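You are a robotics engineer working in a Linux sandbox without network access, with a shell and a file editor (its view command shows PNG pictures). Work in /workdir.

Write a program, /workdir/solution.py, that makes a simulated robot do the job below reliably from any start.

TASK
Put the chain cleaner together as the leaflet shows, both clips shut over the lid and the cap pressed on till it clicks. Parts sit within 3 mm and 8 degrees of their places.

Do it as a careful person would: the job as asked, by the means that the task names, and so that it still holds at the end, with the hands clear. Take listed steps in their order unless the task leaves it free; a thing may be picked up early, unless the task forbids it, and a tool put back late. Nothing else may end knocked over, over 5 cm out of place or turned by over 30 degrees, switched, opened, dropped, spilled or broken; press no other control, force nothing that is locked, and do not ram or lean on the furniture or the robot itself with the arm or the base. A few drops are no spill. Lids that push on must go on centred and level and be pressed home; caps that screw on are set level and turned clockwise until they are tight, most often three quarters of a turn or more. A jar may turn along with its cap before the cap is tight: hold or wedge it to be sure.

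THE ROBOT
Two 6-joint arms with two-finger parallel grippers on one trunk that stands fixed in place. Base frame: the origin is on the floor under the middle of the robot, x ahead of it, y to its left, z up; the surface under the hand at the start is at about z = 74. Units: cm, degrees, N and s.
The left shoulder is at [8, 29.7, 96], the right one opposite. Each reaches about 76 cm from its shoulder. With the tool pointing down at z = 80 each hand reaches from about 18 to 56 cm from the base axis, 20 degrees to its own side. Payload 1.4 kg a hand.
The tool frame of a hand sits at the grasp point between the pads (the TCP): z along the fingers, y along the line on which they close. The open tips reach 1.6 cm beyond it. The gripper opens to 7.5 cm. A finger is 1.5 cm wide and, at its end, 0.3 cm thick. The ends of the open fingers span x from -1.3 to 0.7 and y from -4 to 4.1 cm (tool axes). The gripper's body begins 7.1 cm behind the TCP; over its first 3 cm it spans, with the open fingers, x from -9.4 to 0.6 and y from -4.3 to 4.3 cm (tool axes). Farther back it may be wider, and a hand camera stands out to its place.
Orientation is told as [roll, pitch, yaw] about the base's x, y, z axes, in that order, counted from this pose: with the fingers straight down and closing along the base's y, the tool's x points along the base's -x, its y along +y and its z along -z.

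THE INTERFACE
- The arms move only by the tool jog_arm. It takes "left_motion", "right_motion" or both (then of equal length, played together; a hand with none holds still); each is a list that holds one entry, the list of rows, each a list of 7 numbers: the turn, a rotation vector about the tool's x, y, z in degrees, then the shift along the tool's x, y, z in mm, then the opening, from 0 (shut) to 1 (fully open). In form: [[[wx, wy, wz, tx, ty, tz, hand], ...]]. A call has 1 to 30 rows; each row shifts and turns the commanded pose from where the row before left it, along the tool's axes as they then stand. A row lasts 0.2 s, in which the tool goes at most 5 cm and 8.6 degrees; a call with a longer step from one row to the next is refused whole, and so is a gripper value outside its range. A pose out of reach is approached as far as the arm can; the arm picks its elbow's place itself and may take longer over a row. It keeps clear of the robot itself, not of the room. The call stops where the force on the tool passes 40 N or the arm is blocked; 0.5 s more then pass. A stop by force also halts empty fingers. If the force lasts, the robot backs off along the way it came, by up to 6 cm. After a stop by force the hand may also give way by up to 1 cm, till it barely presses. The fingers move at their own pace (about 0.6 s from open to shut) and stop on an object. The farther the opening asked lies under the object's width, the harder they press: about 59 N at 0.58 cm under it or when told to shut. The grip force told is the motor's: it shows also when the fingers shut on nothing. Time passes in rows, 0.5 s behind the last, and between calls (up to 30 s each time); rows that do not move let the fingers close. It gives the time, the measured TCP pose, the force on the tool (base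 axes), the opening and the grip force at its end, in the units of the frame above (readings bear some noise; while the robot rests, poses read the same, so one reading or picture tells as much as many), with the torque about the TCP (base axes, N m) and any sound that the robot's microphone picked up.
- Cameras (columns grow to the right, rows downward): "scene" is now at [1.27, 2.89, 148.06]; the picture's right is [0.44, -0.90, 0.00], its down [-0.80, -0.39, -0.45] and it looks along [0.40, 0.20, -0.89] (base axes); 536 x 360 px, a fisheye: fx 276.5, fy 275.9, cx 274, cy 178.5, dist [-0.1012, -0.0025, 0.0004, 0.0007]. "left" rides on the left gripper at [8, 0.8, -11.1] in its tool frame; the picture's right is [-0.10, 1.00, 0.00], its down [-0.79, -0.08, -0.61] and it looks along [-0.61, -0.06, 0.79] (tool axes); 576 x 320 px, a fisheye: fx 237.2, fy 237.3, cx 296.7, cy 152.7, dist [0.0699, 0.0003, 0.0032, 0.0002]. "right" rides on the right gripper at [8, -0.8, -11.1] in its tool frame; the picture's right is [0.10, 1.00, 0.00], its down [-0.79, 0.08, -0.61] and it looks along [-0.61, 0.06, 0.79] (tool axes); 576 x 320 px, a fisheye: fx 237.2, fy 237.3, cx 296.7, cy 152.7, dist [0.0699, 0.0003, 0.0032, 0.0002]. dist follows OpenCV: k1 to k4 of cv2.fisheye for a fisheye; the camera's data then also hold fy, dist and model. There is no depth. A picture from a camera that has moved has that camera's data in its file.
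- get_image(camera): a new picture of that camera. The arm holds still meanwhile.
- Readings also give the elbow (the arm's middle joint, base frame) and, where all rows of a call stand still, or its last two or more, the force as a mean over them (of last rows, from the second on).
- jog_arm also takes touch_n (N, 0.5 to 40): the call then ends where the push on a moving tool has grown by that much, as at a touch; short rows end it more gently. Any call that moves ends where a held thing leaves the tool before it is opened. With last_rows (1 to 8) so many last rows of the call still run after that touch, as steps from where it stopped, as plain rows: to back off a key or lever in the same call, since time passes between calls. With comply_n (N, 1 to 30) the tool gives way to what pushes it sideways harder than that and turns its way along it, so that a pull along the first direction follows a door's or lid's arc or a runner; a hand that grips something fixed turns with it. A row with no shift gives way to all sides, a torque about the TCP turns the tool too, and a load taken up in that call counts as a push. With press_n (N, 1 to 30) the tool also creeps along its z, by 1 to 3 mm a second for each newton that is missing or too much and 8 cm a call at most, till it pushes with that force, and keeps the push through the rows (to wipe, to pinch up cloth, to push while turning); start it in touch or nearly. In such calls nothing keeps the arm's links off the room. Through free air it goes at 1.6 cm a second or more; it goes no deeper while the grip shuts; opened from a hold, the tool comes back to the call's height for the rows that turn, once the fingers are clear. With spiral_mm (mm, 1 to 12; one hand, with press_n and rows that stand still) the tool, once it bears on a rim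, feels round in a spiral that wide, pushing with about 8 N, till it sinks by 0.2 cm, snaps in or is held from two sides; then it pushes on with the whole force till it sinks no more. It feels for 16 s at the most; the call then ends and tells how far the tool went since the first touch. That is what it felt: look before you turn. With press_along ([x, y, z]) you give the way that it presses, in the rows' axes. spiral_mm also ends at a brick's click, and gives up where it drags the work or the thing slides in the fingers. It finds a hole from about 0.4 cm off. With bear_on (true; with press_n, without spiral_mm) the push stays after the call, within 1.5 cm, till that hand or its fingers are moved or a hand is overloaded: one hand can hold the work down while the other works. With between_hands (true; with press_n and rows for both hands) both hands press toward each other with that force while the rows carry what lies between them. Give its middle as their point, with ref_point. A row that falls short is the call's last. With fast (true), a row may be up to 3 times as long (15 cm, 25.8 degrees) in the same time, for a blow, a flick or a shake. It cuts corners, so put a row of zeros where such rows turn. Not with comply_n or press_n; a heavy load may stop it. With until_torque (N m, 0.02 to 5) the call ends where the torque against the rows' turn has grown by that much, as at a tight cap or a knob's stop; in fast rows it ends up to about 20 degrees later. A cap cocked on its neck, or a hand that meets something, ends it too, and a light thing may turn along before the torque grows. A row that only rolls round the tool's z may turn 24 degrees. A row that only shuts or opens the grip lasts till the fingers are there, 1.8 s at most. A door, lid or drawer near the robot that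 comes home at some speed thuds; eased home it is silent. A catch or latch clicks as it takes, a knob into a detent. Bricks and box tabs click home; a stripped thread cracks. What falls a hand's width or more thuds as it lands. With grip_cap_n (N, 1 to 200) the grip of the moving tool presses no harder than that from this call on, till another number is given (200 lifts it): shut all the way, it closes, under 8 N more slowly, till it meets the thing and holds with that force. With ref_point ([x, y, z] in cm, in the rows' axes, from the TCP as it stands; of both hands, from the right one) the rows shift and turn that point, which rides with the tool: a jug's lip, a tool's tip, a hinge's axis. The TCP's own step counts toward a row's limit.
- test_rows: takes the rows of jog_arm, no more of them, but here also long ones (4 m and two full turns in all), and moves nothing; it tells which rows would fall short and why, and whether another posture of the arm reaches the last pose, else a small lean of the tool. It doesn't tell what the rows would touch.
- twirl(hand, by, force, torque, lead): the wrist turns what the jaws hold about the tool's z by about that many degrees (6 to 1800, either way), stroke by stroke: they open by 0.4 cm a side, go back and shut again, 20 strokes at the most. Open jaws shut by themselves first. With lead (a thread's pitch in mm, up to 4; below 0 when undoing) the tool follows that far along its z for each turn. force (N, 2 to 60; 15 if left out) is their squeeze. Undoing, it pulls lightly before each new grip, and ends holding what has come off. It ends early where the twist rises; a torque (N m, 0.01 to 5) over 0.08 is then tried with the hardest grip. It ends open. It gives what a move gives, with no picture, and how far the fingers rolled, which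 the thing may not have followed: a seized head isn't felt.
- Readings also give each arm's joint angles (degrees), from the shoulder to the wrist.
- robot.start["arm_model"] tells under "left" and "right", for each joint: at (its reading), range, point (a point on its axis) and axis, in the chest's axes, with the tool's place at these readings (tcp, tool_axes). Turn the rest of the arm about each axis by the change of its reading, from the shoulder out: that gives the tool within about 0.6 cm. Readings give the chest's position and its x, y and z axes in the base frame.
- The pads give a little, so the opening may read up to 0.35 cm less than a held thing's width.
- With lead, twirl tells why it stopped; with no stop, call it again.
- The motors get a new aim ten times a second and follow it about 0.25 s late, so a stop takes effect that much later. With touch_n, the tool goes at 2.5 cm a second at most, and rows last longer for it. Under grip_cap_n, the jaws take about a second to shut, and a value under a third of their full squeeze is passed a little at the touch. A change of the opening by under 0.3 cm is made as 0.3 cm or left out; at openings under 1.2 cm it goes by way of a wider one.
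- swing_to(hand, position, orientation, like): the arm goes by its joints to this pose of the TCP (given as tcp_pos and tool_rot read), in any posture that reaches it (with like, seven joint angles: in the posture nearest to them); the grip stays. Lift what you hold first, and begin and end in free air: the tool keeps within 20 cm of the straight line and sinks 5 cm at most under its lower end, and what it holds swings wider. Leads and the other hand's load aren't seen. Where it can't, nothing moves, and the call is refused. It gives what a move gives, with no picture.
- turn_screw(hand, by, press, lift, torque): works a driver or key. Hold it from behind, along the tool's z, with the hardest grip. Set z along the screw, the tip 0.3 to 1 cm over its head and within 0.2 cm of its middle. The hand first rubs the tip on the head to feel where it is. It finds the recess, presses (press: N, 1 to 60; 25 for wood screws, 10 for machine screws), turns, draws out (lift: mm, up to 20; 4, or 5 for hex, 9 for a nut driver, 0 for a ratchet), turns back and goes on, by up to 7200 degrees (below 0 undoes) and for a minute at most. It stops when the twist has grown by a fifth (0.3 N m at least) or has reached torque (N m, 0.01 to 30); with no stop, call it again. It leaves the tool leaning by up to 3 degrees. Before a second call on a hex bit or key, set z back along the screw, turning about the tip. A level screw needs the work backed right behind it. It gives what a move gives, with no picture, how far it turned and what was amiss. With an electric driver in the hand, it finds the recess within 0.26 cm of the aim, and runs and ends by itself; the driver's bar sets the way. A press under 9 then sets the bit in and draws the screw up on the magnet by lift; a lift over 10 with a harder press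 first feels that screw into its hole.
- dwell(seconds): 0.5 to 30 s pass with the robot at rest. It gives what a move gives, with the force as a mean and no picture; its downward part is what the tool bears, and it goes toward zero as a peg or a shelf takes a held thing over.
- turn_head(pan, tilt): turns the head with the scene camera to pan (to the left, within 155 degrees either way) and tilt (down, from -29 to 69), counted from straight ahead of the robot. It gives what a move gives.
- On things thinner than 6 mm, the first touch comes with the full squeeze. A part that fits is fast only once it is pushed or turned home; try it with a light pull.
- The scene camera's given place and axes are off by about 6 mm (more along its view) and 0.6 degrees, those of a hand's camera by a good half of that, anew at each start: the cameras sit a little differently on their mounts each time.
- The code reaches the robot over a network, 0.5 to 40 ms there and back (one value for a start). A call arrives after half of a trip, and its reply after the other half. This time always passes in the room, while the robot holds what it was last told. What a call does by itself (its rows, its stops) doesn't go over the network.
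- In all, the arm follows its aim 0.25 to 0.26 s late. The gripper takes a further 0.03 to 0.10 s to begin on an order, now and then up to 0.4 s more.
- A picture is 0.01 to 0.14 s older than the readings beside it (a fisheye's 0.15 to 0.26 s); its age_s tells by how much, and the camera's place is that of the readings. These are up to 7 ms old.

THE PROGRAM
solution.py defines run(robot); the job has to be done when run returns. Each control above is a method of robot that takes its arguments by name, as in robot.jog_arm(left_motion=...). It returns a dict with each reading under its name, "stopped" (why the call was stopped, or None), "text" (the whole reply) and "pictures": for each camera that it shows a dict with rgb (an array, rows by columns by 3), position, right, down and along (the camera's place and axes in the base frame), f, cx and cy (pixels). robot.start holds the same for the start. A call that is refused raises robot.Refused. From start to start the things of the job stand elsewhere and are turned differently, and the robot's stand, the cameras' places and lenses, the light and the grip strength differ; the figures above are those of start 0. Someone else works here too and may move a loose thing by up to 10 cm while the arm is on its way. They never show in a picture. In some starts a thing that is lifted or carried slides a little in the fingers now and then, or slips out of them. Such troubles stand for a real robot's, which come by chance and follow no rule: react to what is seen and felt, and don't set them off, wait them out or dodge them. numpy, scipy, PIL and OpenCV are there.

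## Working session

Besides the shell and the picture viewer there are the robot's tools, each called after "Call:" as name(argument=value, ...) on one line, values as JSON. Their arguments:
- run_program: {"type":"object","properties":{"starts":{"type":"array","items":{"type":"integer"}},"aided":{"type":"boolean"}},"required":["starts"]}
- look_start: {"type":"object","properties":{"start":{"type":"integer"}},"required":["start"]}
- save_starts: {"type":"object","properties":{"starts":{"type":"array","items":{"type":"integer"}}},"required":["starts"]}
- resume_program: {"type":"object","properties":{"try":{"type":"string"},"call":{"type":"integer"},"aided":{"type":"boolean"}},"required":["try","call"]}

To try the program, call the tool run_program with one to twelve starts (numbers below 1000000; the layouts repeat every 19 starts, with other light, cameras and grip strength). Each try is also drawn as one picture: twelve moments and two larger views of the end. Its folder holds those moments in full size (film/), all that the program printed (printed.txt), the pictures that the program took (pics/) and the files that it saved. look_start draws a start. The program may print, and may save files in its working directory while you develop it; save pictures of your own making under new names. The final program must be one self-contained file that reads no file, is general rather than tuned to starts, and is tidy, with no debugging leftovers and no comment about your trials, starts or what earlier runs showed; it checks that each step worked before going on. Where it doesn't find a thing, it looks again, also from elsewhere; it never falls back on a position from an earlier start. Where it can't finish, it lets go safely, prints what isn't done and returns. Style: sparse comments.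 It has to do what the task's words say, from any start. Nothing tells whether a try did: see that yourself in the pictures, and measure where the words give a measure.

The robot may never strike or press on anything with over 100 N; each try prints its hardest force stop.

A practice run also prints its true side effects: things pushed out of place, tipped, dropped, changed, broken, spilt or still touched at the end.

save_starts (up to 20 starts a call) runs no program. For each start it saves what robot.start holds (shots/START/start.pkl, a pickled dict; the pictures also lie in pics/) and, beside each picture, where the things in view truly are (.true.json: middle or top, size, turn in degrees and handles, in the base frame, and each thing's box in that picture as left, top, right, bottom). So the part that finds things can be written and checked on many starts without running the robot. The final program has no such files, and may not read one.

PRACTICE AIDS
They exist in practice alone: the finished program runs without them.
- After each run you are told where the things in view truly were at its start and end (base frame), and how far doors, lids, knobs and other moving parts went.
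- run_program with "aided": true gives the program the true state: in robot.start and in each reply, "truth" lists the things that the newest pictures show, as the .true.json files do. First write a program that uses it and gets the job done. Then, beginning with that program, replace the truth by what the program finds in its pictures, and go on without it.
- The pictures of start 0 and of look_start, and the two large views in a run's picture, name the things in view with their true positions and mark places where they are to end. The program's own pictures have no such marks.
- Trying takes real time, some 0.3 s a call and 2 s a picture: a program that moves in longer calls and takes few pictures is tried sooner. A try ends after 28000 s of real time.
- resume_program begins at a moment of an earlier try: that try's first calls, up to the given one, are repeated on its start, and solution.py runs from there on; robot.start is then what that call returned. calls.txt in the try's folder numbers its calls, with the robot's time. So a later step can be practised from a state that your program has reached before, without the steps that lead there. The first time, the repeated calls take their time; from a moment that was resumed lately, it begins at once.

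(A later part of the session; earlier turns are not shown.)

```bash
cd /workdir && cat src/j_plan.py
```

```text
# ---------------------------------------------------------------- planning

AROUND = range(0, 360, 15)
# Ways to grip: point in the thing, how far the tips go past it, width, turns of the tool, cost.
# The first one, with its first turn, is the grip for fitting the part.
WHEEL_GRIPS = [((0, 0, 1.25), 0.4, 1.8, (0,), 0), ((0, 0, 0.1), 0.6, 3.3, (90, 270), 1)]
GRIPS = {
    "tub": [((-2.7, 0, 4.2), 0.6, 4.4, (0, 180), 0), ((3.6, 0, 4.3), 0.6, 4.4, (0, 180), 1.5)],
    "magnet": [((0, 0, 1.75), 0.45, 1.6, (270,), 0)],
    "sponge": [((0, 0, 4.85), 0.45, 3.6, (0,), 0), ((0, 0, 4.2), 0.6, 2.0, (90,), 0.3),
               ((0, 0, 4.9), 0.65, 4.0, range(10, 175, 5), 2)],
    "brush": WHEEL_GRIPS,
    "paddle": WHEEL_GRIPS,
    "handle": [((0, 0.3, 1.1), 0.7, 2.1, (270, 90), 0)],
    "lid": [((-1.5, 0, 2.25), 0.5, 4.4, (0,), 0), ((0, 0, 3.4), 0.4, 1.3, AROUND[:12], 1.5)],
    "cap": [((0, 0, 0.75), 0.45, 2.1, (0,), 0)],
}
FITTING_TILTS = {"magnet": (-8, 0), "handle": (-3, 5), "sponge": (0, 15), "lid": (0, 12), "cap": (0, 15)}
TILTS = (0, 15, 30, 40, 46, 50, 56, 60, 64, -15)
RAISING_TILTS = (-38, -44, -50)
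END_OVER_END = {"sponge": shift(z=5.37) @ turn(x=180)}
APART = 3.0
WRISTS = np.array([(8.7, y, z) for y in (-17.3, 17.3) for z in (16, 24)])  # over the tub, while the hand leans for a clip
LENS = (8.4, 0, -12)
BALLS = np.array([[*LENS, 2.4], [3.5, 0, -12, 2.2], [-4.4, 0, -9.5, 5.2], [-4.4, 0, -15, 4.2]])
FINGER_BALLS = np.array([[0, 0.2, 0.9, 0.9], [-0.9, 0.4, -1, 1.6], [-1.2, 1.1, -4.3, 2.2], [-4, 0.9, -3.8, 2.0], [-8, 1.2, -5.2, 2.1]])


def grasp(point, depth, yaw, tilt):
    return shift(*point) @ turn(z=yaw) @ turn(y=-tilt) @ pose(DOWN) @ shift(z=depth - 1.6)


def symmetries(kind, lying):
    turns = [turn(z=a) for a in {0: AROUND, 180: (0, 180), 360: (0,)}[PERIOD.get(kind, 180)]]
    if kind in REST:
        return [S @ turn(y=-a) for S in turns for a in TILTS]
    return turns + [END_OVER_END[kind] @ S for S in turns if lying]


def other(hand):
    return HANDS[hand == "left"]


def home(q):
    return np.r_[min(q[0], 50), PARK[1:5], q[5]]


class Pick:
    def __init__(self, cost, hand, symmetry, grip, width):
        self.cost, self.hand, self.symmetry, self.grip, self.width = cost, hand, symmetry, grip, width
        self.opening = min(OPEN, width + 1.7)


class Planner:
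    def __init__(self, rig, finder):
        self.rig, self.world, self.finder = rig, rig.world, finder
        self.random = np.random.default_rng(0)
        self.stubborn = Counter()  # how often no way was found to move a thing
        self.fingers = [MODELS[name][0].cloud for name in ("finger+", "finger-")]

    def obstacles(self, *without):
        return [b for b in self.world.bodies() if b[0] not in HANDS + without and self.world.root(b[0]) not in without]

    @staticmethod
    def distance(p, obstacles):
        d = np.full(len(p), 9.0)
        for _, solid, T, _ in obstacles:
            near = np.linalg.norm(p - apply(T, solid.centre), axis=1) < solid.radius + 7
            if near.any():
                d[near] = np.minimum(d[near], solid.distance(apply(inv(T), p[near])))
        return d

    def balls(self, hand, q, width):
        """The arm and hand as spheres: centres and radii."""
        _, joints, T = self.rig.arms[hand].kin.chain(q)
        own = np.concatenate([BALLS] + [(FINGER_BALLS + (0, width / 2, 0, 0)) * (1, s, 1, 1) for s in (-1, 1)])
        links = np.concatenate([np.linspace(a, b, 6)[1:] for a, b in zip(joints[1:5], joints[2:])])
        return apply(self.world.base(hand)[0], np.r_[apply(T, own[:, :3]), links]), np.r_[own[:, 3], np.full(len(links), 4.2)]

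    def claim(self, hand, q=None, width=None):
        """The spheres where the robot reckons them, with the room that it keeps around its links."""
        arm = self.rig.arms[hand]
        read = arm.q if q is None else q - self.world.joint_error(hand, q, np.zeros(6))
        centres, radii = self.balls(hand, read, arm.width if width is None else width)
        return apply(inv(self.world.base(hand)[0]), centres), radii + (np.arange(len(radii)) >= 14)

    @staticmethod
    def apart(a, b):
        return (np.linalg.norm(a[0][:, None] - b[0], axis=2) - a[1][:, None] - b[1]).min()

    def near_body(self, hand, q):
        centres, radii = self.balls(hand, q, OPEN)
        return q[2] > 142 or q[0] > 70 or (centres[:14, 0] - radii[:14]).min() < 17

    def strain(self, hand, T, margin=2.0):
        """Joint angles for a pose and a cost that grows toward the joints' limits, or None."""
        q = self.rig.solve(hand, T, margin)
        if q is None:
            return None
        kin = self.rig.arms[hand].kin
        room = np.r_[np.minimum(q - kin.low, kin.high - q), q[2] - 25, 150 - q[2], 75 - q[0]].clip(0)
        return q, np.exp(-room / 8).sum() + (abs(q[4] - 90) / 70) ** 2 + (q[5] / 170) ** 2

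    def hand_cost(self, hand, T, opening, obstacles, near_body=np.inf, margin=0.3):
        """Cost of bringing the hand down to a pose; infinite where it would not fit."""
        found = self.strain(hand, T)
        if found is None or self.rig.solve(hand, shift(z=4) @ T) is None:
            return np.inf
        tips = np.concatenate([apply(T @ shift(y=s * opening / 2), cloud) for s, cloud in zip((1, -1), self.fingers)])
        centres, radii = (np.delete(v, np.s_[4:14], 0) for v in self.balls(hand, found[0], opening))
        fine = min(self.distance(tips + (0, 0, up), obstacles).min() for up in (0, 2))
        coarse = (np.minimum(self.distance(centres, obstacles), centres[:, 2] - TABLE) - radii).min()
        clutter = min(self.finder.clearance(tips).min(), (self.finder.clearance(centres) - radii).min())
        if fine < margin or coarse < 0.2 or tips[:, 2].min() < TABLE + 0.1 or clutter < -3:
            return np.inf
        return (found[1] + (tilt_of(T) / 45) ** 2 + 1.5 * max(0, 1.2 - fine) + max(0, 1.5 - coarse)
                + 1.2 * max(0, 1.5 - clutter) + (near_body if self.near_body(hand, found[0]) else 0))

    def permitted(self, hand, T, opening):
        ends = [self.rig.solve(hand, offset @ T, -2) for offset in (shift(z=4), shift(-0.8, 0, -0.3))]
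        if ends[0] is None or ends[1] is None:
            return False
        path = self.rig.joint_path(hand, [home(ends[0])] + ends)
        return not any(self.near_body(hand, q) for q in ends) or self.rig.hindrance(hand, path, opening) in (None, "arm")

    def picks(self, name, hand, fitting, count=1, at=None):
        """Ways to take a thing, best first."""
        thing = self.world.things[name]
        at, obstacles, out = self.world.pose(name) if at is None else at, self.obstacles(name), []
        rolls, lying = thing.kind in REST, thing.kind in END_OVER_END and at[2, 2] < 0.5
        for i, (point, depth, width, yaws, cost) in enumerate(GRIPS[thing.kind][:1 if fitting else None]):
            tilts = FITTING_TILTS.get(thing.kind, (0,)) if fitting or (rolls and i == 0) else RAISING_TILTS if lying else TILTS
            for symmetry in [np.eye(4)] if rolls and i else symmetries(thing.kind, lying):
                for yaw in yaws[:1 if fitting else None]:
                    for k, tilt in enumerate(tilts):
                        T = at @ symmetry @ grasp(point, depth, yaw, tilt)
                        if thing.parent is None and abs(T[2, 1]) > 0.2 and not thing.leans():
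                            continue
                        low = apply(T, np.array([[0.55, 0, 1.6], [-0.55, 0, 1.6]]))[:, 2].min()
                        T = shift(z=max(0, TABLE + 0.28 - low)) @ T
                        pick = Pick(cost + 0.4 * k * fitting, hand, symmetry, inv(at @ symmetry) @ T, width)
                        pick.cost += self.hand_cost(hand, T, pick.opening, obstacles, np.inf if fitting else 1.5, 0.0 if thing.parent else 0.3)
                        out.append(pick)
        out = sorted((p for p in out if p.cost < np.inf), key=lambda p: p.cost)[:40]
        return list(islice((p for p in out if self.permitted(hand, at @ p.symmetry @ p.grip, p.opening)), count))

    def work_zone(self, tub):
        """Points on the table that the tub, its handle and the fingers around them need."""
        zone = np.r_[np.mgrid[-8:9:2, -5:6:2].reshape(2, -1).T, np.mgrid[-6:-1:2, -12:-5:2].reshape(2, -1).T, [[6, -7], [8, -7]]]
        return apply(tub, np.c_[zone, np.full(len(zone), 0.8)])

    def near(self, points, gap, but):
        """The loose things within a gap of some points, the nearest first."""
        gaps = {name: self.distance(points, [b for b in self.obstacles() if self.world.root(b[0]) == name]).min()
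                for name, thing in self.world.things.items() if name != but and thing.T is not None and thing.parent is None}
        return [name for name in sorted(gaps, key=gaps.get) if gaps[name] < gap]

    def in_the_way(self, tub):
        return self.near(self.work_zone(tub), 1.6, "tub")

    def work_cost(self, tub):
        """How awkward it is to fit the parts with the tub in this pose."""
        offset = tub[:2, 3] - self.rig.arms["left"].kin.foot
        radius, azimuth = np.linalg.norm(offset), np.degrees(np.arctan2(offset[1], offset[0]))
        room = self.finder.clearance(np.r_[self.work_zone(tub), apply(tub, box(9, 11, -2, 2, 6.5, 6.5))]).min()
        wrist_room = self.finder.clearance(apply(tub, WRISTS)).min()
        return (((radius - 31) / 6) ** 2 + ((azimuth + 24) / 16) ** 2 + (wrap(yaw_of(tub) - azimuth) / 12) ** 2
                + 4 * max(0, 2 - room) + 0.8 * max(0, 5.5 - wrist_room) + 3 * max(0, 35.5 - tub[0, 3]))

    def site_cost(self, tub):
        return self.work_cost(tub) + sum(1.5 + 3 * self.stubborn[name] for name in self.in_the_way(tub))

    def work_pose(self):
        foot = self.rig.arms["left"].kin.foot
        poses = [shift(*foot, TABLE) @ turn(z=a) @ shift(x=r) for a in range(-44, 5, 4) for r in np.arange(27, 40, 1.5)]
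        return min(sorted(poses, key=self.work_cost)[:60], key=self.site_cost)

    def spots(self, name, site):
        """Free places on the table near the left arm, best first: cost and pose.
        They lie off the site for the work, and for the tub on the way to it."""
        thing, obstacles, out = self.world.things[name], self.obstacles(name), []
        zone, cloud = self.work_zone(site), self.world.cloud(name)[::3]
        foot = self.rig.arms["left"].kin.foot
        for x, y in np.mgrid[24:66:2.5, -19:54:2.5].reshape(2, -1).T:
            radius = np.linalg.norm((x, y) - foot)
            for yaw in range(0, min(PERIOD.get(thing.kind, 180), 360) or 1, 30) if 24 < radius < 56 else ():
                T = thing.on_table(x, y, yaw)
                p = apply(T, cloud)
                room, cost = self.finder.clearance(p * (1, 1, 0)).min() - 1, ((radius - 36) / 11) ** 2
                if name == "tub":
                    cost += 4.5 + abs(wrap(yaw - yaw_of(site))) / 60 + np.linalg.norm((x, y) - site[:2, 3]) / 15
                else:
                    room = min(room, np.linalg.norm(p[:, None, :2] - zone[:, :2], axis=2).min() - 0.5)
                if room > 1.5:
                    room = min(room, self.distance(p, obstacles).min())
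                if room > 1.5:
                    out.append((cost + 0.5 * max(0, 4.5 - room), T))
        return sorted(out, key=lambda t: t[0])

    def transfer(self, name, goals, then_fit):
        """The best way to carry a thing to one of the goals: a pick, and the pose in which it is put down."""
        thing, obstacles = self.world.things[name], self.obstacles(name)
        picks = sorted((p for hand in HANDS for p in self.picks(name, hand, False, 8)), key=lambda p: p.cost)
        turns = np.arange(0, 360, PERIOD.get(thing.kind, 180) or 30)
        best = (np.inf, None, None)
        for cost, goal in goals:
            if not picks or cost + picks[0].cost > best[0]:
                break
            ways = []
            for pick in picks:
                for T in (goal @ turn(z=a) @ (pick.symmetry if thing.kind in REST else np.eye(4)) for a in turns):
                    found = self.strain(pick.hand, T @ pick.grip)
                    if found is not None:
                        ways.append((pick.cost + found[1], pick, T))
            for _, pick, T in sorted(ways, key=lambda w: w[0])[:3]:
                total = cost + pick.cost + 0.7 * self.hand_cost(pick.hand, T @ pick.grip, pick.opening, obstacles)
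                if total < best[0] and then_fit:
                    total += min([p.cost for p in self.picks(name, "left", True, at=goal)] + [8])
                if total < best[0]:
                    best = total, pick, T
        return best

    def set_down(self, name, goals):
        """The best of the goals for a thing as it is held. If it has swung too far, it is laid down askew."""
        thing, obstacles = self.world.things[name], self.obstacles(name)
        turns = np.arange(0, 360, PERIOD.get(thing.kind, 180) or 30)
        for grip in (thing.T, thing.gripped):
            ways, askew = [], inv(grip) @ thing.T
            rise = shift(z=-apply(thing.rests[0] @ askew, thing.cloud())[:, 2].min())
            for cost, goal in goals:
                for T in (rise @ goal @ turn(z=a) @ askew for a in turns):
                    found = self.strain(thing.parent, T @ inv(thing.T))
                    ways += [] if found is None else [(cost + found[1], cost, T)]
            ways = [(cost + self.hand_cost(thing.parent, T @ inv(thing.T), thing.width + 1.5, obstacles), T)
                    for _, cost, T in sorted(ways, key=lambda w: w[0])[:60]]
            cost, T = min(ways, key=lambda w: w[0], default=(np.inf, None))
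            if cost < np.inf:
                return T
        raise Failed(f"there is no place for the {name}")

    def rooms(self, centres, radii, obstacles):
        """How far some spheres are from the things, from the clutter and from the table."""
        return ([self.distance(centres, obstacles), self.finder.clearance(centres), centres[:, 2] - TABLE] - radii).min(1)

    def room(self, centres, radii, obstacles):
        return self.rooms(centres, radii, obstacles).min()

    def view(self, hand, points, wish, opening=OPEN, keep_clear=(), blockers=(), aside=0):
        """Joint angles from which the hand's camera sees some points well. wish gives the cost of a direction."""
        mount, obstacles, now = self.world.mounts[hand], self.obstacles(), self.rig.joints(hand)
        target, picture = points.mean(0), self.world.latest[hand]
        low, high = np.array([(19, -360, 17, -100, 12, -aside), (36, 720, 88, 100, 22, aside)])

        def judge(choice):
            distance, azimuth, elevation, roll, above, beside = choice
            sight = turn(z=azimuth) @ turn(y=elevation - 90) @ turn(z=roll) @ pose(DOWN)
            eye = shift(*target) @ sight @ shift(z=-distance)
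            tool = eye @ turn(x=beside) @ turn(y=above) @ shift(*-mount[:3, 3])
            found = self.strain(hand, tool, 4)
            if found is None:
                return np.inf, None, choice
            (q, cost), eye = found, eye[:3, 3]
            claim = self.claim(hand, q, opening)
            fault = max(0, 3.3 - self.room(*self.balls(hand, q, opening), obstacles)) + 3 * self.near_body(hand, q)
            fault += max([0] + [APART + 0.6 - self.apart(claim, b) for b in keep_clear])
            fault += sum(3 * (solid.hit(apply(inv(T), eye), (target - eye)[None] @ T[:3, :3])[0] < 1) for _, solid, T, _ in blockers)
            cost += distance / 6 + wish(sight[:3, 2]) + np.abs(q - now).sum() / 400 + (beside / 60) ** 2
            cost += 0.3 * max(0, 1 - self.finder.clearance(np.linspace(eye, target + (0, 0, 4), 6)).min())
            cost += 4 * np.mean(~picture.shows(picture.project(apply(inv(tool @ mount), points)), 10))
            return cost + 4 * fault, q if fault < 0.6 else None, choice

        found = [judge(self.random.uniform(low, high)) for _ in range(500)]
        for size in (1, 1, 0.6, 0.6, 0.3, 0.3) if keep_clear else (0.6,):
            found = sorted(found, key=lambda t: t[0])[:10]
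            found += [judge(np.clip(self.random.normal(choice, size * np.array([3, 20, 8, 20, 3, 12])), low, high))
                      for _, _, choice in found for _ in range(12)]
        say("      view", min(found, key=lambda t: t[0])) if keep_clear else 0  #D
        return min([t[:2] for t in found if t[1] is not None] + [(np.inf, None)], key=lambda t: t[0])

    def burden(self, hand, q, width):
        """The spheres of an arm together with the points of what it holds."""
        centres, radii = self.balls(hand, q, width)
        for name, thing in self.world.things.items():
            if thing.parent == hand:
                cloud = apply(self.rig.tool_at(hand, q) @ thing.T, self.world.cloud(name)[::4])
                centres, radii = np.r_[centres, cloud], np.r_[radii, np.zeros(len(cloud))]
        return centres, radii

    def margins(self, hand, path, ends):
        """The way gone at each point of a path, and the room that is wanted there."""
        points = [self.rig.tool_at(hand, q)[:3, 3] for q in path]
        gone = np.r_[0, np.cumsum(np.linalg.norm(np.diff(points, axis=0), axis=1))][:, None]
        return gone, np.minimum(3.0, np.minimum(ends[0] + 0.3 * gone, ends[1] + 0.3 * (gone[-1] - gone)) - 0.4)

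    def low_ways(self, hand, goal, width, ends):
        """Paths that rise only where something stands, so that a load has not far to fall. The lowest comes first."""
        rig, start, obstacles, out = self.rig, self.rig.joints(hand), self.obstacles(hand), []
        first, middle, last = (rig.tool_at(hand, q) for q in (start, (start + goal) / 2, goal))
        across = unit(np.cross(last[:3, 3] - first[:3, 3], (0, 0, 1)))
        for via in (rig.solve(hand, shift(*d * across) @ middle) for d in (0, -5, 5, -10, 10)):
            if via is not None:
                path = [start] + rig.joint_path(hand, [via, goal], 0)
                gone, needed = self.margins(hand, path, ends)
                rises = [next((h for h in range(20) if all(self.rooms(centres + (0, 0, h), radii, obstacles) > least + 0.3)), 20)
                         for (centres, radii), least in zip((self.burden(hand, q, width) for q in path), needed)]
                rises = (rises - 0.8 * np.abs(gone - gone.T)).max(1)
                path = [rig.solve(hand, shift(z=h) @ rig.tool_at(hand, q)) for q, h in zip(path, rises)]
                if all(q is not None for q in path):
                    out.append(rig.joint_path(hand, path[:1]) + path[1:-1] + list(np.linspace(path[-1], goal, int(rises[-1] / 2) + 2)))
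        return sorted(out, key=lambda path: sum(rig.tool_at(hand, q)[2, 3] - TABLE - 4 for q in path))

    def high_ways(self, hand, goal):
        rig, start = self.rig, self.rig.joints(hand)

        def raised(q, height):
            T = rig.tool_at(hand, q)
            up = rig.solve(hand, shift(z=max(0, TABLE + height - T[2, 3])) @ T)
            return [] if up is None or T[2, 3] > TABLE + height - 1 else [up]

        both = [home(start), home(goal)]
        return [rig.joint_path(hand, raised(start, height) + vias + raised(goal, height) + [goal])
                for height, vias in ((0, []), (12, []), (15, []), (18, []), (14, both[:1]), (14, both[1:]), (14, both), (0, both))]

    def route(self, hand, goal, opening, shun):
        """A joint path to the goal that keeps clear of the table's things, its distance from the other arm,
        and what would still hinder it."""
        rig, obstacles, partner = self.rig, self.obstacles(hand), self.claim(other(hand))
        width = rig.arms[hand].width if opening is None else opening
        laden = any(thing.parent == hand for thing in self.world.things.values())

        def room(q):
            spheres = self.burden(hand, q, width)
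            return self.rooms(*spheres, obstacles), min(self.apart(b, partner) for b in (spheres, self.claim(hand, q, width)))

        ends, best = (room(rig.joints(hand))[0], room(goal)[0]), (-np.inf,)
        for path in (self.low_ways(hand, goal, width, ends) if laden else []) + self.high_ways(hand, goal):
            free, apart = map(np.array, zip(*map(room, path)))
            worth, apart, hindrance = min(0, (free - self.margins(hand, path, ends)[1]).min() + 0.5 * laden), apart.min(), None
            if worth > best[0] and (apart < 8 or any(self.near_body(hand, q) for q in path)):
                hindrance = rig.hindrance(hand, path, width)
                worth, apart = worth - 50 * (hindrance not in (None, "arm")), min(apart, -8) if hindrance == "arm" else apart
            worth += shun * min(0, apart - APART)
            if worth > best[0]:
                best = worth, path, apart, hindrance
            if worth == 0:
                break
        say("      route", hand, round(best[0], 1), len(best[1]), round(best[2], 1)) if best[0] < 0 else 0  #D
        return best[1:]
```

```bash
cd /workdir && cat src/k_hands.py
```

```text
# ---------------------------------------------------------------- handling things

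SQUEEZE = {"sponge": 12, "cap": 18, "handle": 55, "magnet": 45}
NUDGED = spread(0.25, 0.25, 0.005, 0.05, 0.05, 2)
GRIPPED = spread(0.08, 0.015, 0.08, 0.6, 1.5, 0.6)
SLID = spread(0.12, 0, 0.12, 0, 2.5, 0)
SWUNG = spread(0.08, 0, 0.08, 0, 6, 0)
SUBSETS = [[j for j in range(6) if n >> j & 1] for n in range(1, 64)]


class Hands:
    def __init__(self, robot):
        self.rig = Rig(robot)
        self.world, self.things = self.rig.world, self.rig.world.things
        self.finder = Finder(self.world)
        self.planner = Planner(self.rig, self.finder)
        self.picture, self.facing = None, 0.0

    def held(self, hand):
        return next((name for name, thing in self.things.items() if thing.parent == hand), None)

    def unsettle(self, name, scale=1.0):
        """Allows for a thing having moved, in the ways that it can."""
        thing = self.things[name]
        if thing.parent in HANDS:
            self.world.loosen(name, scale * (SWUNG if name == "handle" else SLID), thing.pads)
        elif thing.leans():
            self.world.loosen(name, spread(0.1, 0.1, 0.1, 2, 1, 1))
        elif thing.parent is None:
            self.world.loosen(name, scale * NUDGED, pose(thing.T[:3, :3].T))
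        else:
            self.world.loosen(name, scale * spread(0.1, 0.1, 0.12, 2, 2, 2))

    def unsettle_arm(self, hand):
        self.world.fade(("play", hand), np.ones(6), 2 * PLAY)

    def reshape(self, picture, names):
        """The sponge is as narrow as the grip makes it."""
        sponge = self.things["sponge"]
        sponge.shape(MODELS["sponge"])
        if sponge.parent in HANDS:
            across = "y" if abs(sponge.T[1, 1]) > 0.7 else "x"
            sponge.shape(sponge_model(**{across: min(1.76, self.rig.arms[sponge.parent].width / 2 + 0.02)}))
        if "paddle" in names:
            self.world.turn_blades(picture)

    def swing_of(self, picture, name):
        """The pose, swung about the pads, in which a held thing fits the picture best."""
        world, thing = self.world, self.things[name]
        hand, camera, others = world.pose(thing.parent), world.camera(picture)[0], [b for b in world.bodies() if b[0] != name]
        return max((thing.T @ thing.pads @ turn(y=a) @ inv(thing.pads) for a in range(-56, 57, 7)),
                   key=lambda T: world.match(picture, camera, [(None, thing.solids[0][0], hand @ T, None)], others, 3)[0])

    def retries(self, picture, name):
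        """Under which shares of its edges a thing is sought anew, and from which poses."""
        thing = self.things[name]
        if thing.parent == picture.camera:
            yield 0.45 if name == "magnet" else 0.9, lambda: thing.T
            yield 0.35, lambda: thing.gripped
            if name in ("sponge", "handle"):
                yield 0.68, lambda: self.swing_of(picture, name)
        elif not (name == "magnet" and thing.parent in HANDS):  # from the side, its glints pass for edges
            yield 0.55, lambda: thing.T

    def see(self, hand, *names):
        """Takes a picture and updates the things from it. Tells for each whether it was there (None: out of view)."""
        world, names = self.world, [name for name in names if self.things[name].T is not None]
        self.picture = picture = self.rig.look(hand)
        self.reshape(picture, names)
        x, P, share = world.fit(picture, [hand] + names)
        for name in names:
            thing = self.things[name]
            own = thing.parent == hand
            for limit, guess in self.retries(picture, name):
                if share[name] is not None and share[name] < limit and (own or world.overlay(picture, name)[2] > 0.25):
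                    before = world.P.copy(), thing.T
                    thing.T = guess()
                    self.unsettle(name, 3)
                    if not own:
                        self.unsettle_arm(hand)
                    again = world.fit(picture, [hand] + names)
                    if (again[2][name] or 0) > max(share[name] + 0.1, 0.48):
                        say("      MOVED", name, round(share[name], 2), limit)  #D
                        x, P, share = again
                    else:
                        world.P, thing.T = before
        there = {name: None if share[name] is None else bool(share[name] > 0.28) for name in names}
        if False in there.values():
            x, P, _ = world.fit(picture, [hand] + [name for name in names if there[name]])
        world.accept(x, P)
        report(self, hand, share)  #D
        self.things["paddle"].shape(MODELS["paddle"])
        if there.get("tub") and self.things["tub"].parent is None:
            self.check_facing(picture)
        return there

    def realign(self, hand, *names):
        """Puts an arm's errors in doubt again, if its camera's picture then fits clearly better."""
        world, picture, before = self.world, self.rig.look(hand), self.world.P.copy()
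        self.reshape(picture, names)
        plain = world.fit(picture, [hand, *names])[2]
        world.fade(("arm", hand), np.ones(15), np.r_[[2.0] * 6, [0] * 9])
        x, P, share = world.fit(picture, [hand, *names], False, world.fit(picture, [hand, *names])[0])
        gains = [(share[name] or 0) - max(0.3, plain[name] or 0) for name in names]
        say("      REALIGN", plain, gains) if sum(gains) > 0.15 else 0  #D
        world.accept(*(x, P) if sum(gains) > 0.15 and min(gains) > -0.03 else (world.x, before))
        self.things["paddle"].shape(MODELS["paddle"])

    def check_facing(self, picture):
        self.facing = min(1.0, self.facing + self.world.facing(picture))
        if self.facing < -0.4:
            self.facing = 0.4
            self.world.hand_over("tub", None, turn(z=180))
            raise Moved("the tub stands the other way round")

    def in_view(self, name):
        T = inv(self.world.camera(self.picture)[0]) @ self.world.pose(name)
        return self.picture.shows(self.picture.project(apply(T, self.things[name].cloud())), 8).all()

    def travel(self, hand, goal, opening=None):
        """Goes to joint angles or a pose by a clear way; an idle other arm makes room."""
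        q = goal if goal.ndim == 1 else self.rig.solve(hand, goal, -7)
        if q is None:
            raise Failed(f"the {hand} hand cannot reach there")
        idle = self.held(other(hand)) is None and np.abs(self.rig.joints(other(hand)) - PARK).max() > 5
        path, apart, hindrance = self.planner.route(hand, q, opening, 0.1 if idle else 1)
        if apart < APART and idle:
            self.park(other(hand))
            path, _, hindrance = self.planner.route(hand, q, opening, 1)
        if hindrance == "arm":
            raise Failed("the other arm is in the way")
        self.rig.follow(hand, path, opening)

    def park(self, hand):
        if np.abs(self.rig.joints(hand) - PARK).max() > 5:
            self.rig.follow(hand, self.planner.route(hand, PARK, None, 1)[0])

    def separate(self):
        """Draws the arms apart where they have come too near each other."""
        rig, planner = self.rig, self.planner
        for hand in sorted(HANDS, key=lambda h: -self.world.pose(h)[2, 3]):
            partner, ways = planner.claim(other(hand)), []
            if planner.apart(planner.claim(hand), partner) > APART:
                return
            for x, y in np.mgrid[-4:5:4, -4:5:4].reshape(2, -1).T:
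                q = rig.solve(hand, shift(x, y, 3) @ self.world.pose(hand))
                if q is not None and rig.hindrance(hand, rig.joint_path(hand, [q]), rig.arms[hand].width) is None:
                    room = planner.room(*planner.balls(hand, q, rig.arms[hand].width), planner.obstacles(hand))
                    ways.append((planner.apart(planner.claim(hand, q), partner) + 3 * min(0, room), q))
            if ways and (self.world.pose(hand)[2, 3] > TABLE + 9 or self.held(hand) is None):
                rig.follow(hand, rig.joint_path(hand, [max(ways, key=lambda w: w[0])[1]]))

    def lift(self, hand, height):
        """Raises the hand: straight, drawn in where it is at the end of its reach, or else by the shoulder alone."""
        rig, T = self.rig, self.world.pose(hand)
        inward = rig.arms[hand].kin.foot - T[:2, 3]
        for margin, d in ((0, 0), (0, 0.5), (0, 1.5), (0, 3), (0, -2), (-1, 0)):
            goal = shift(*unit(inward) * d, height) @ T
            if rig.solve(hand, goal, margin) is not None:
                return rig.line(hand, [goal])
        rig.follow(hand, rig.joint_path(hand, [rig.joints(hand) - np.eye(6)[1] * np.degrees(height / np.linalg.norm(inward))]))

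    def miss(self, hand, local, goal, tolerance, arc):
        """Error of a frame on the tool from its goal and what each joint does to it, both in tolerances.
        With arc, it is the error that would remain after the shoulder alone has set the height."""
        T, axes = self.world.pose(hand) @ local, np.kron(np.eye(2), goal[:3, :3].T)
        error = axes @ np.r_[goal[:3, 3] - T[:3, 3], rotvec(goal[:3, :3] @ T[:3, :3].T)]
        J = axes @ self.rig.arms[hand].kin.jacobian(self.rig.joints(hand), apply(inv(self.world.base(hand)[0]), T[:3, 3]))
        M = np.eye(6)
        M[:2, 2] = -arc * J[:2, 1] / J[2, 1]
        return M @ error / tolerance, M @ J / tolerance[:, None]

    def steer(self, hand, local, goal, tolerance, arc=False, tries=8):
        """Joints stop with some scatter, so few are moved at a time, again and again till the error is small."""
        for n in range(tries):
            error, J = self.miss(hand, local, goal, tolerance, arc)
            self.steered = n  #D
            if np.abs(error).max() < 1:
                break
            best = (-np.inf, None)
            for joints in SUBSETS:
                A, step = J[:, joints], np.zeros(6)
                step[joints] = np.linalg.solve(A.T @ A + 0.05 * np.eye(len(joints)), A.T @ error)
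                rest, scatter = np.abs(error - J @ step), np.sqrt((A * A).sum(1) * 0.16 ** 2 + 0.02)
                chance = np.log(special.ndtr((1 - rest) / scatter) - special.ndtr((-1 - rest) / scatter) + 1e-12).sum()
                best = max(best, (chance - 0.1 * rest @ rest, step), key=lambda t: t[0])
            self.rig.follow(hand, [self.rig.joints(hand) + best[1] / max(1, np.abs(best[1]).max() / 2.5)], least=0.02)
        return np.abs(self.miss(hand, local, goal, tolerance, arc)[0])

    def confirm(self, hand, name, anew=False):
        """Makes sure that a loose thing still lies where it was."""
        before = self.world.pose(name)
        near = [n for n, t in self.things.items() if n != name and t.T is not None and t.parent is None
                and np.linalg.norm(t.T[:2, 3] - before[:2, 3]) < (24 if n == "tub" else 12)]
        for n in near + [name]:
            self.unsettle(n, 0.1)
        for n, there in self.see(hand, name, *near).items():
            if there is False and (n == name or self.in_view(n)) and not self.finder.identify(self.picture, n):
                self.lose(n)
        if anew:
            self.finder.identify(self.picture, name)
        moved = inv(before) @ self.world.pose(name)
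        if np.linalg.norm(moved[:3, 3]) > 2 or moved[2, 2] < 0.9 or PERIOD.get(self.things[name].kind, 1) and moved[0, 0] < 0.94:
            raise Moved(f"the {name} has moved")

    def lose(self, name):
        thing = self.things[name]
        say("    LOST", name)  #D
        if thing.T is not None:
            thing.last, thing.sought, self.finder.views = self.world.pose(name)[:3, 3], 0, []
        thing.T = thing.parent = None
        thing.rests[1:] = FALLEN.get(thing.kind, [])

    def take(self, name, pick):
        hand, rig, world, thing = pick.hand, self.rig, self.world, self.things[name]

        def goal(up=0.0):
            T = world.pose(name) @ pick.symmetry @ pick.grip
            return shift(z=up) @ T @ shift(y=-up * T[2, 1] * thing.leans())

        self.park(other(hand))
        self.travel(hand, goal(4), pick.opening)
        self.confirm(hand, name, anew=name == "handle" and thing.parent is None)
        rig.line(hand, [goal(1.8)])
        self.confirm(hand, name)
        self.steer(hand, np.eye(4), goal(1.8), spread(0.25, 0.2, 0.4, 2.5, 3, 3), tries=3)
        rig.line(hand, [goal()])
        self.confirm(hand, name)
        self.steer(hand, shift(z=1.1), goal() @ shift(z=1.1), spread(0.13, 0.12, 0.11, 1.2, 2, 2), tries=6)
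        rig.grip(hand, 0, SQUEEZE.get(thing.kind, 22))
        width = rig.arms[hand].width
        say("    took", name, "width", width, rig.reply[hand + "_grasp_force"])  #D
        skew = wrap(yaw_of(pick.grip) - 90, 180)
        if name == "sponge" and 3 < abs(skew) < 70 and 0.8 < width < 1.8:  # it has turned its narrow way between the pads
            pick = Pick(0, hand, pick.symmetry @ turn(z=skew), turn(z=-skew) @ pick.grip, 2.0)
        if not -(2.2 if name == "sponge" else 0.55) < width - pick.width < 0.35:
            rig.grip(hand, pick.opening)
            self.unsettle(name, 2)
            raise Failed(f"the {name} is not in the fingers")
        world.hand_over(name, hand, pick.symmetry)
        thing.pads, thing.width = pick.grip @ shift(z=1.1), pick.width
        pads = thing.T @ thing.pads
        squared = pose(rot(np.cross(pads[:3, 1], (0, 1, 0))) @ pads[:3, :3], pads[:3, 3] * (1, 0, 1))
        thing.gripped = squared @ inv(thing.pads)
        world.put(name, hand, thing.gripped, np.zeros(6))
        world.loosen(name, GRIPPED, thing.pads)
        self.see(hand, name)
        self.lift(hand, 3)
        self.check_grip(hand, name)

    def let_go(self, hand, name, gap):
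        """Opens the fingers till they are clear of a thing by the gap."""
        opening = min(OPEN, self.things[name].width + 2 * gap)
        for _ in range(5):
            with suppress(Stopped):
                self.rig.grip(hand, opening)
                if self.rig.arms[hand].width > opening - 0.25:
                    return
                say("    WEDGED", self.rig.arms[hand].width)  #D
                self.rig.grip(hand, self.rig.arms[hand].width - 0.35)
                self.lift(hand, 0.3)

    def check_grip(self, hand, name, *others):
        self.unsettle(name, 0.07)
        there = self.see(hand, name, *others)
        if self.rig.arms[hand].width < 0.6:
            raise Failed(f"the {name} has slipped")
        return there

    def put_down(self, hand, name, goal):
        rig, world, thing = self.rig, self.world, self.things[name]

        def height():
            return apply(world.pose(name), thing.cloud())[:, 2].min() - TABLE

        self.park(other(hand))
        self.travel(hand, shift(z=3) @ goal @ inv(thing.T))
        self.check_grip(hand, name)
        rig.line(hand, [shift(z=0.7) @ goal @ inv(thing.T)])
        self.steer(hand, thing.T, shift(z=0.5) @ goal, spread(0.4, 0.4, 0.3, 1.5, 1.5, 3), tries=4)
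        for beyond in (0.12, 0.4, 0.8):
            rig.line(hand, [shift(z=-height() - beyond) @ world.pose(hand)], free=False)
            if height() < 0.3:
                break
        T = world.pose(name)
        say("    set down", round(height(), 2), round(tilt_of(T), 1), beyond)  #D
        if height() > 0.7:
            self.finder.block(apply(T, thing.cloud()))
            raise Failed(f"something lies under the {name}")
        self.let_go(hand, name, 0.75)
        world.put(name, None, thing.on_table(*T[:2, 3], yaw_of(T)), 2 * NUDGED)
        self.lift(hand, 4)
        self.confirm(hand, name)
```

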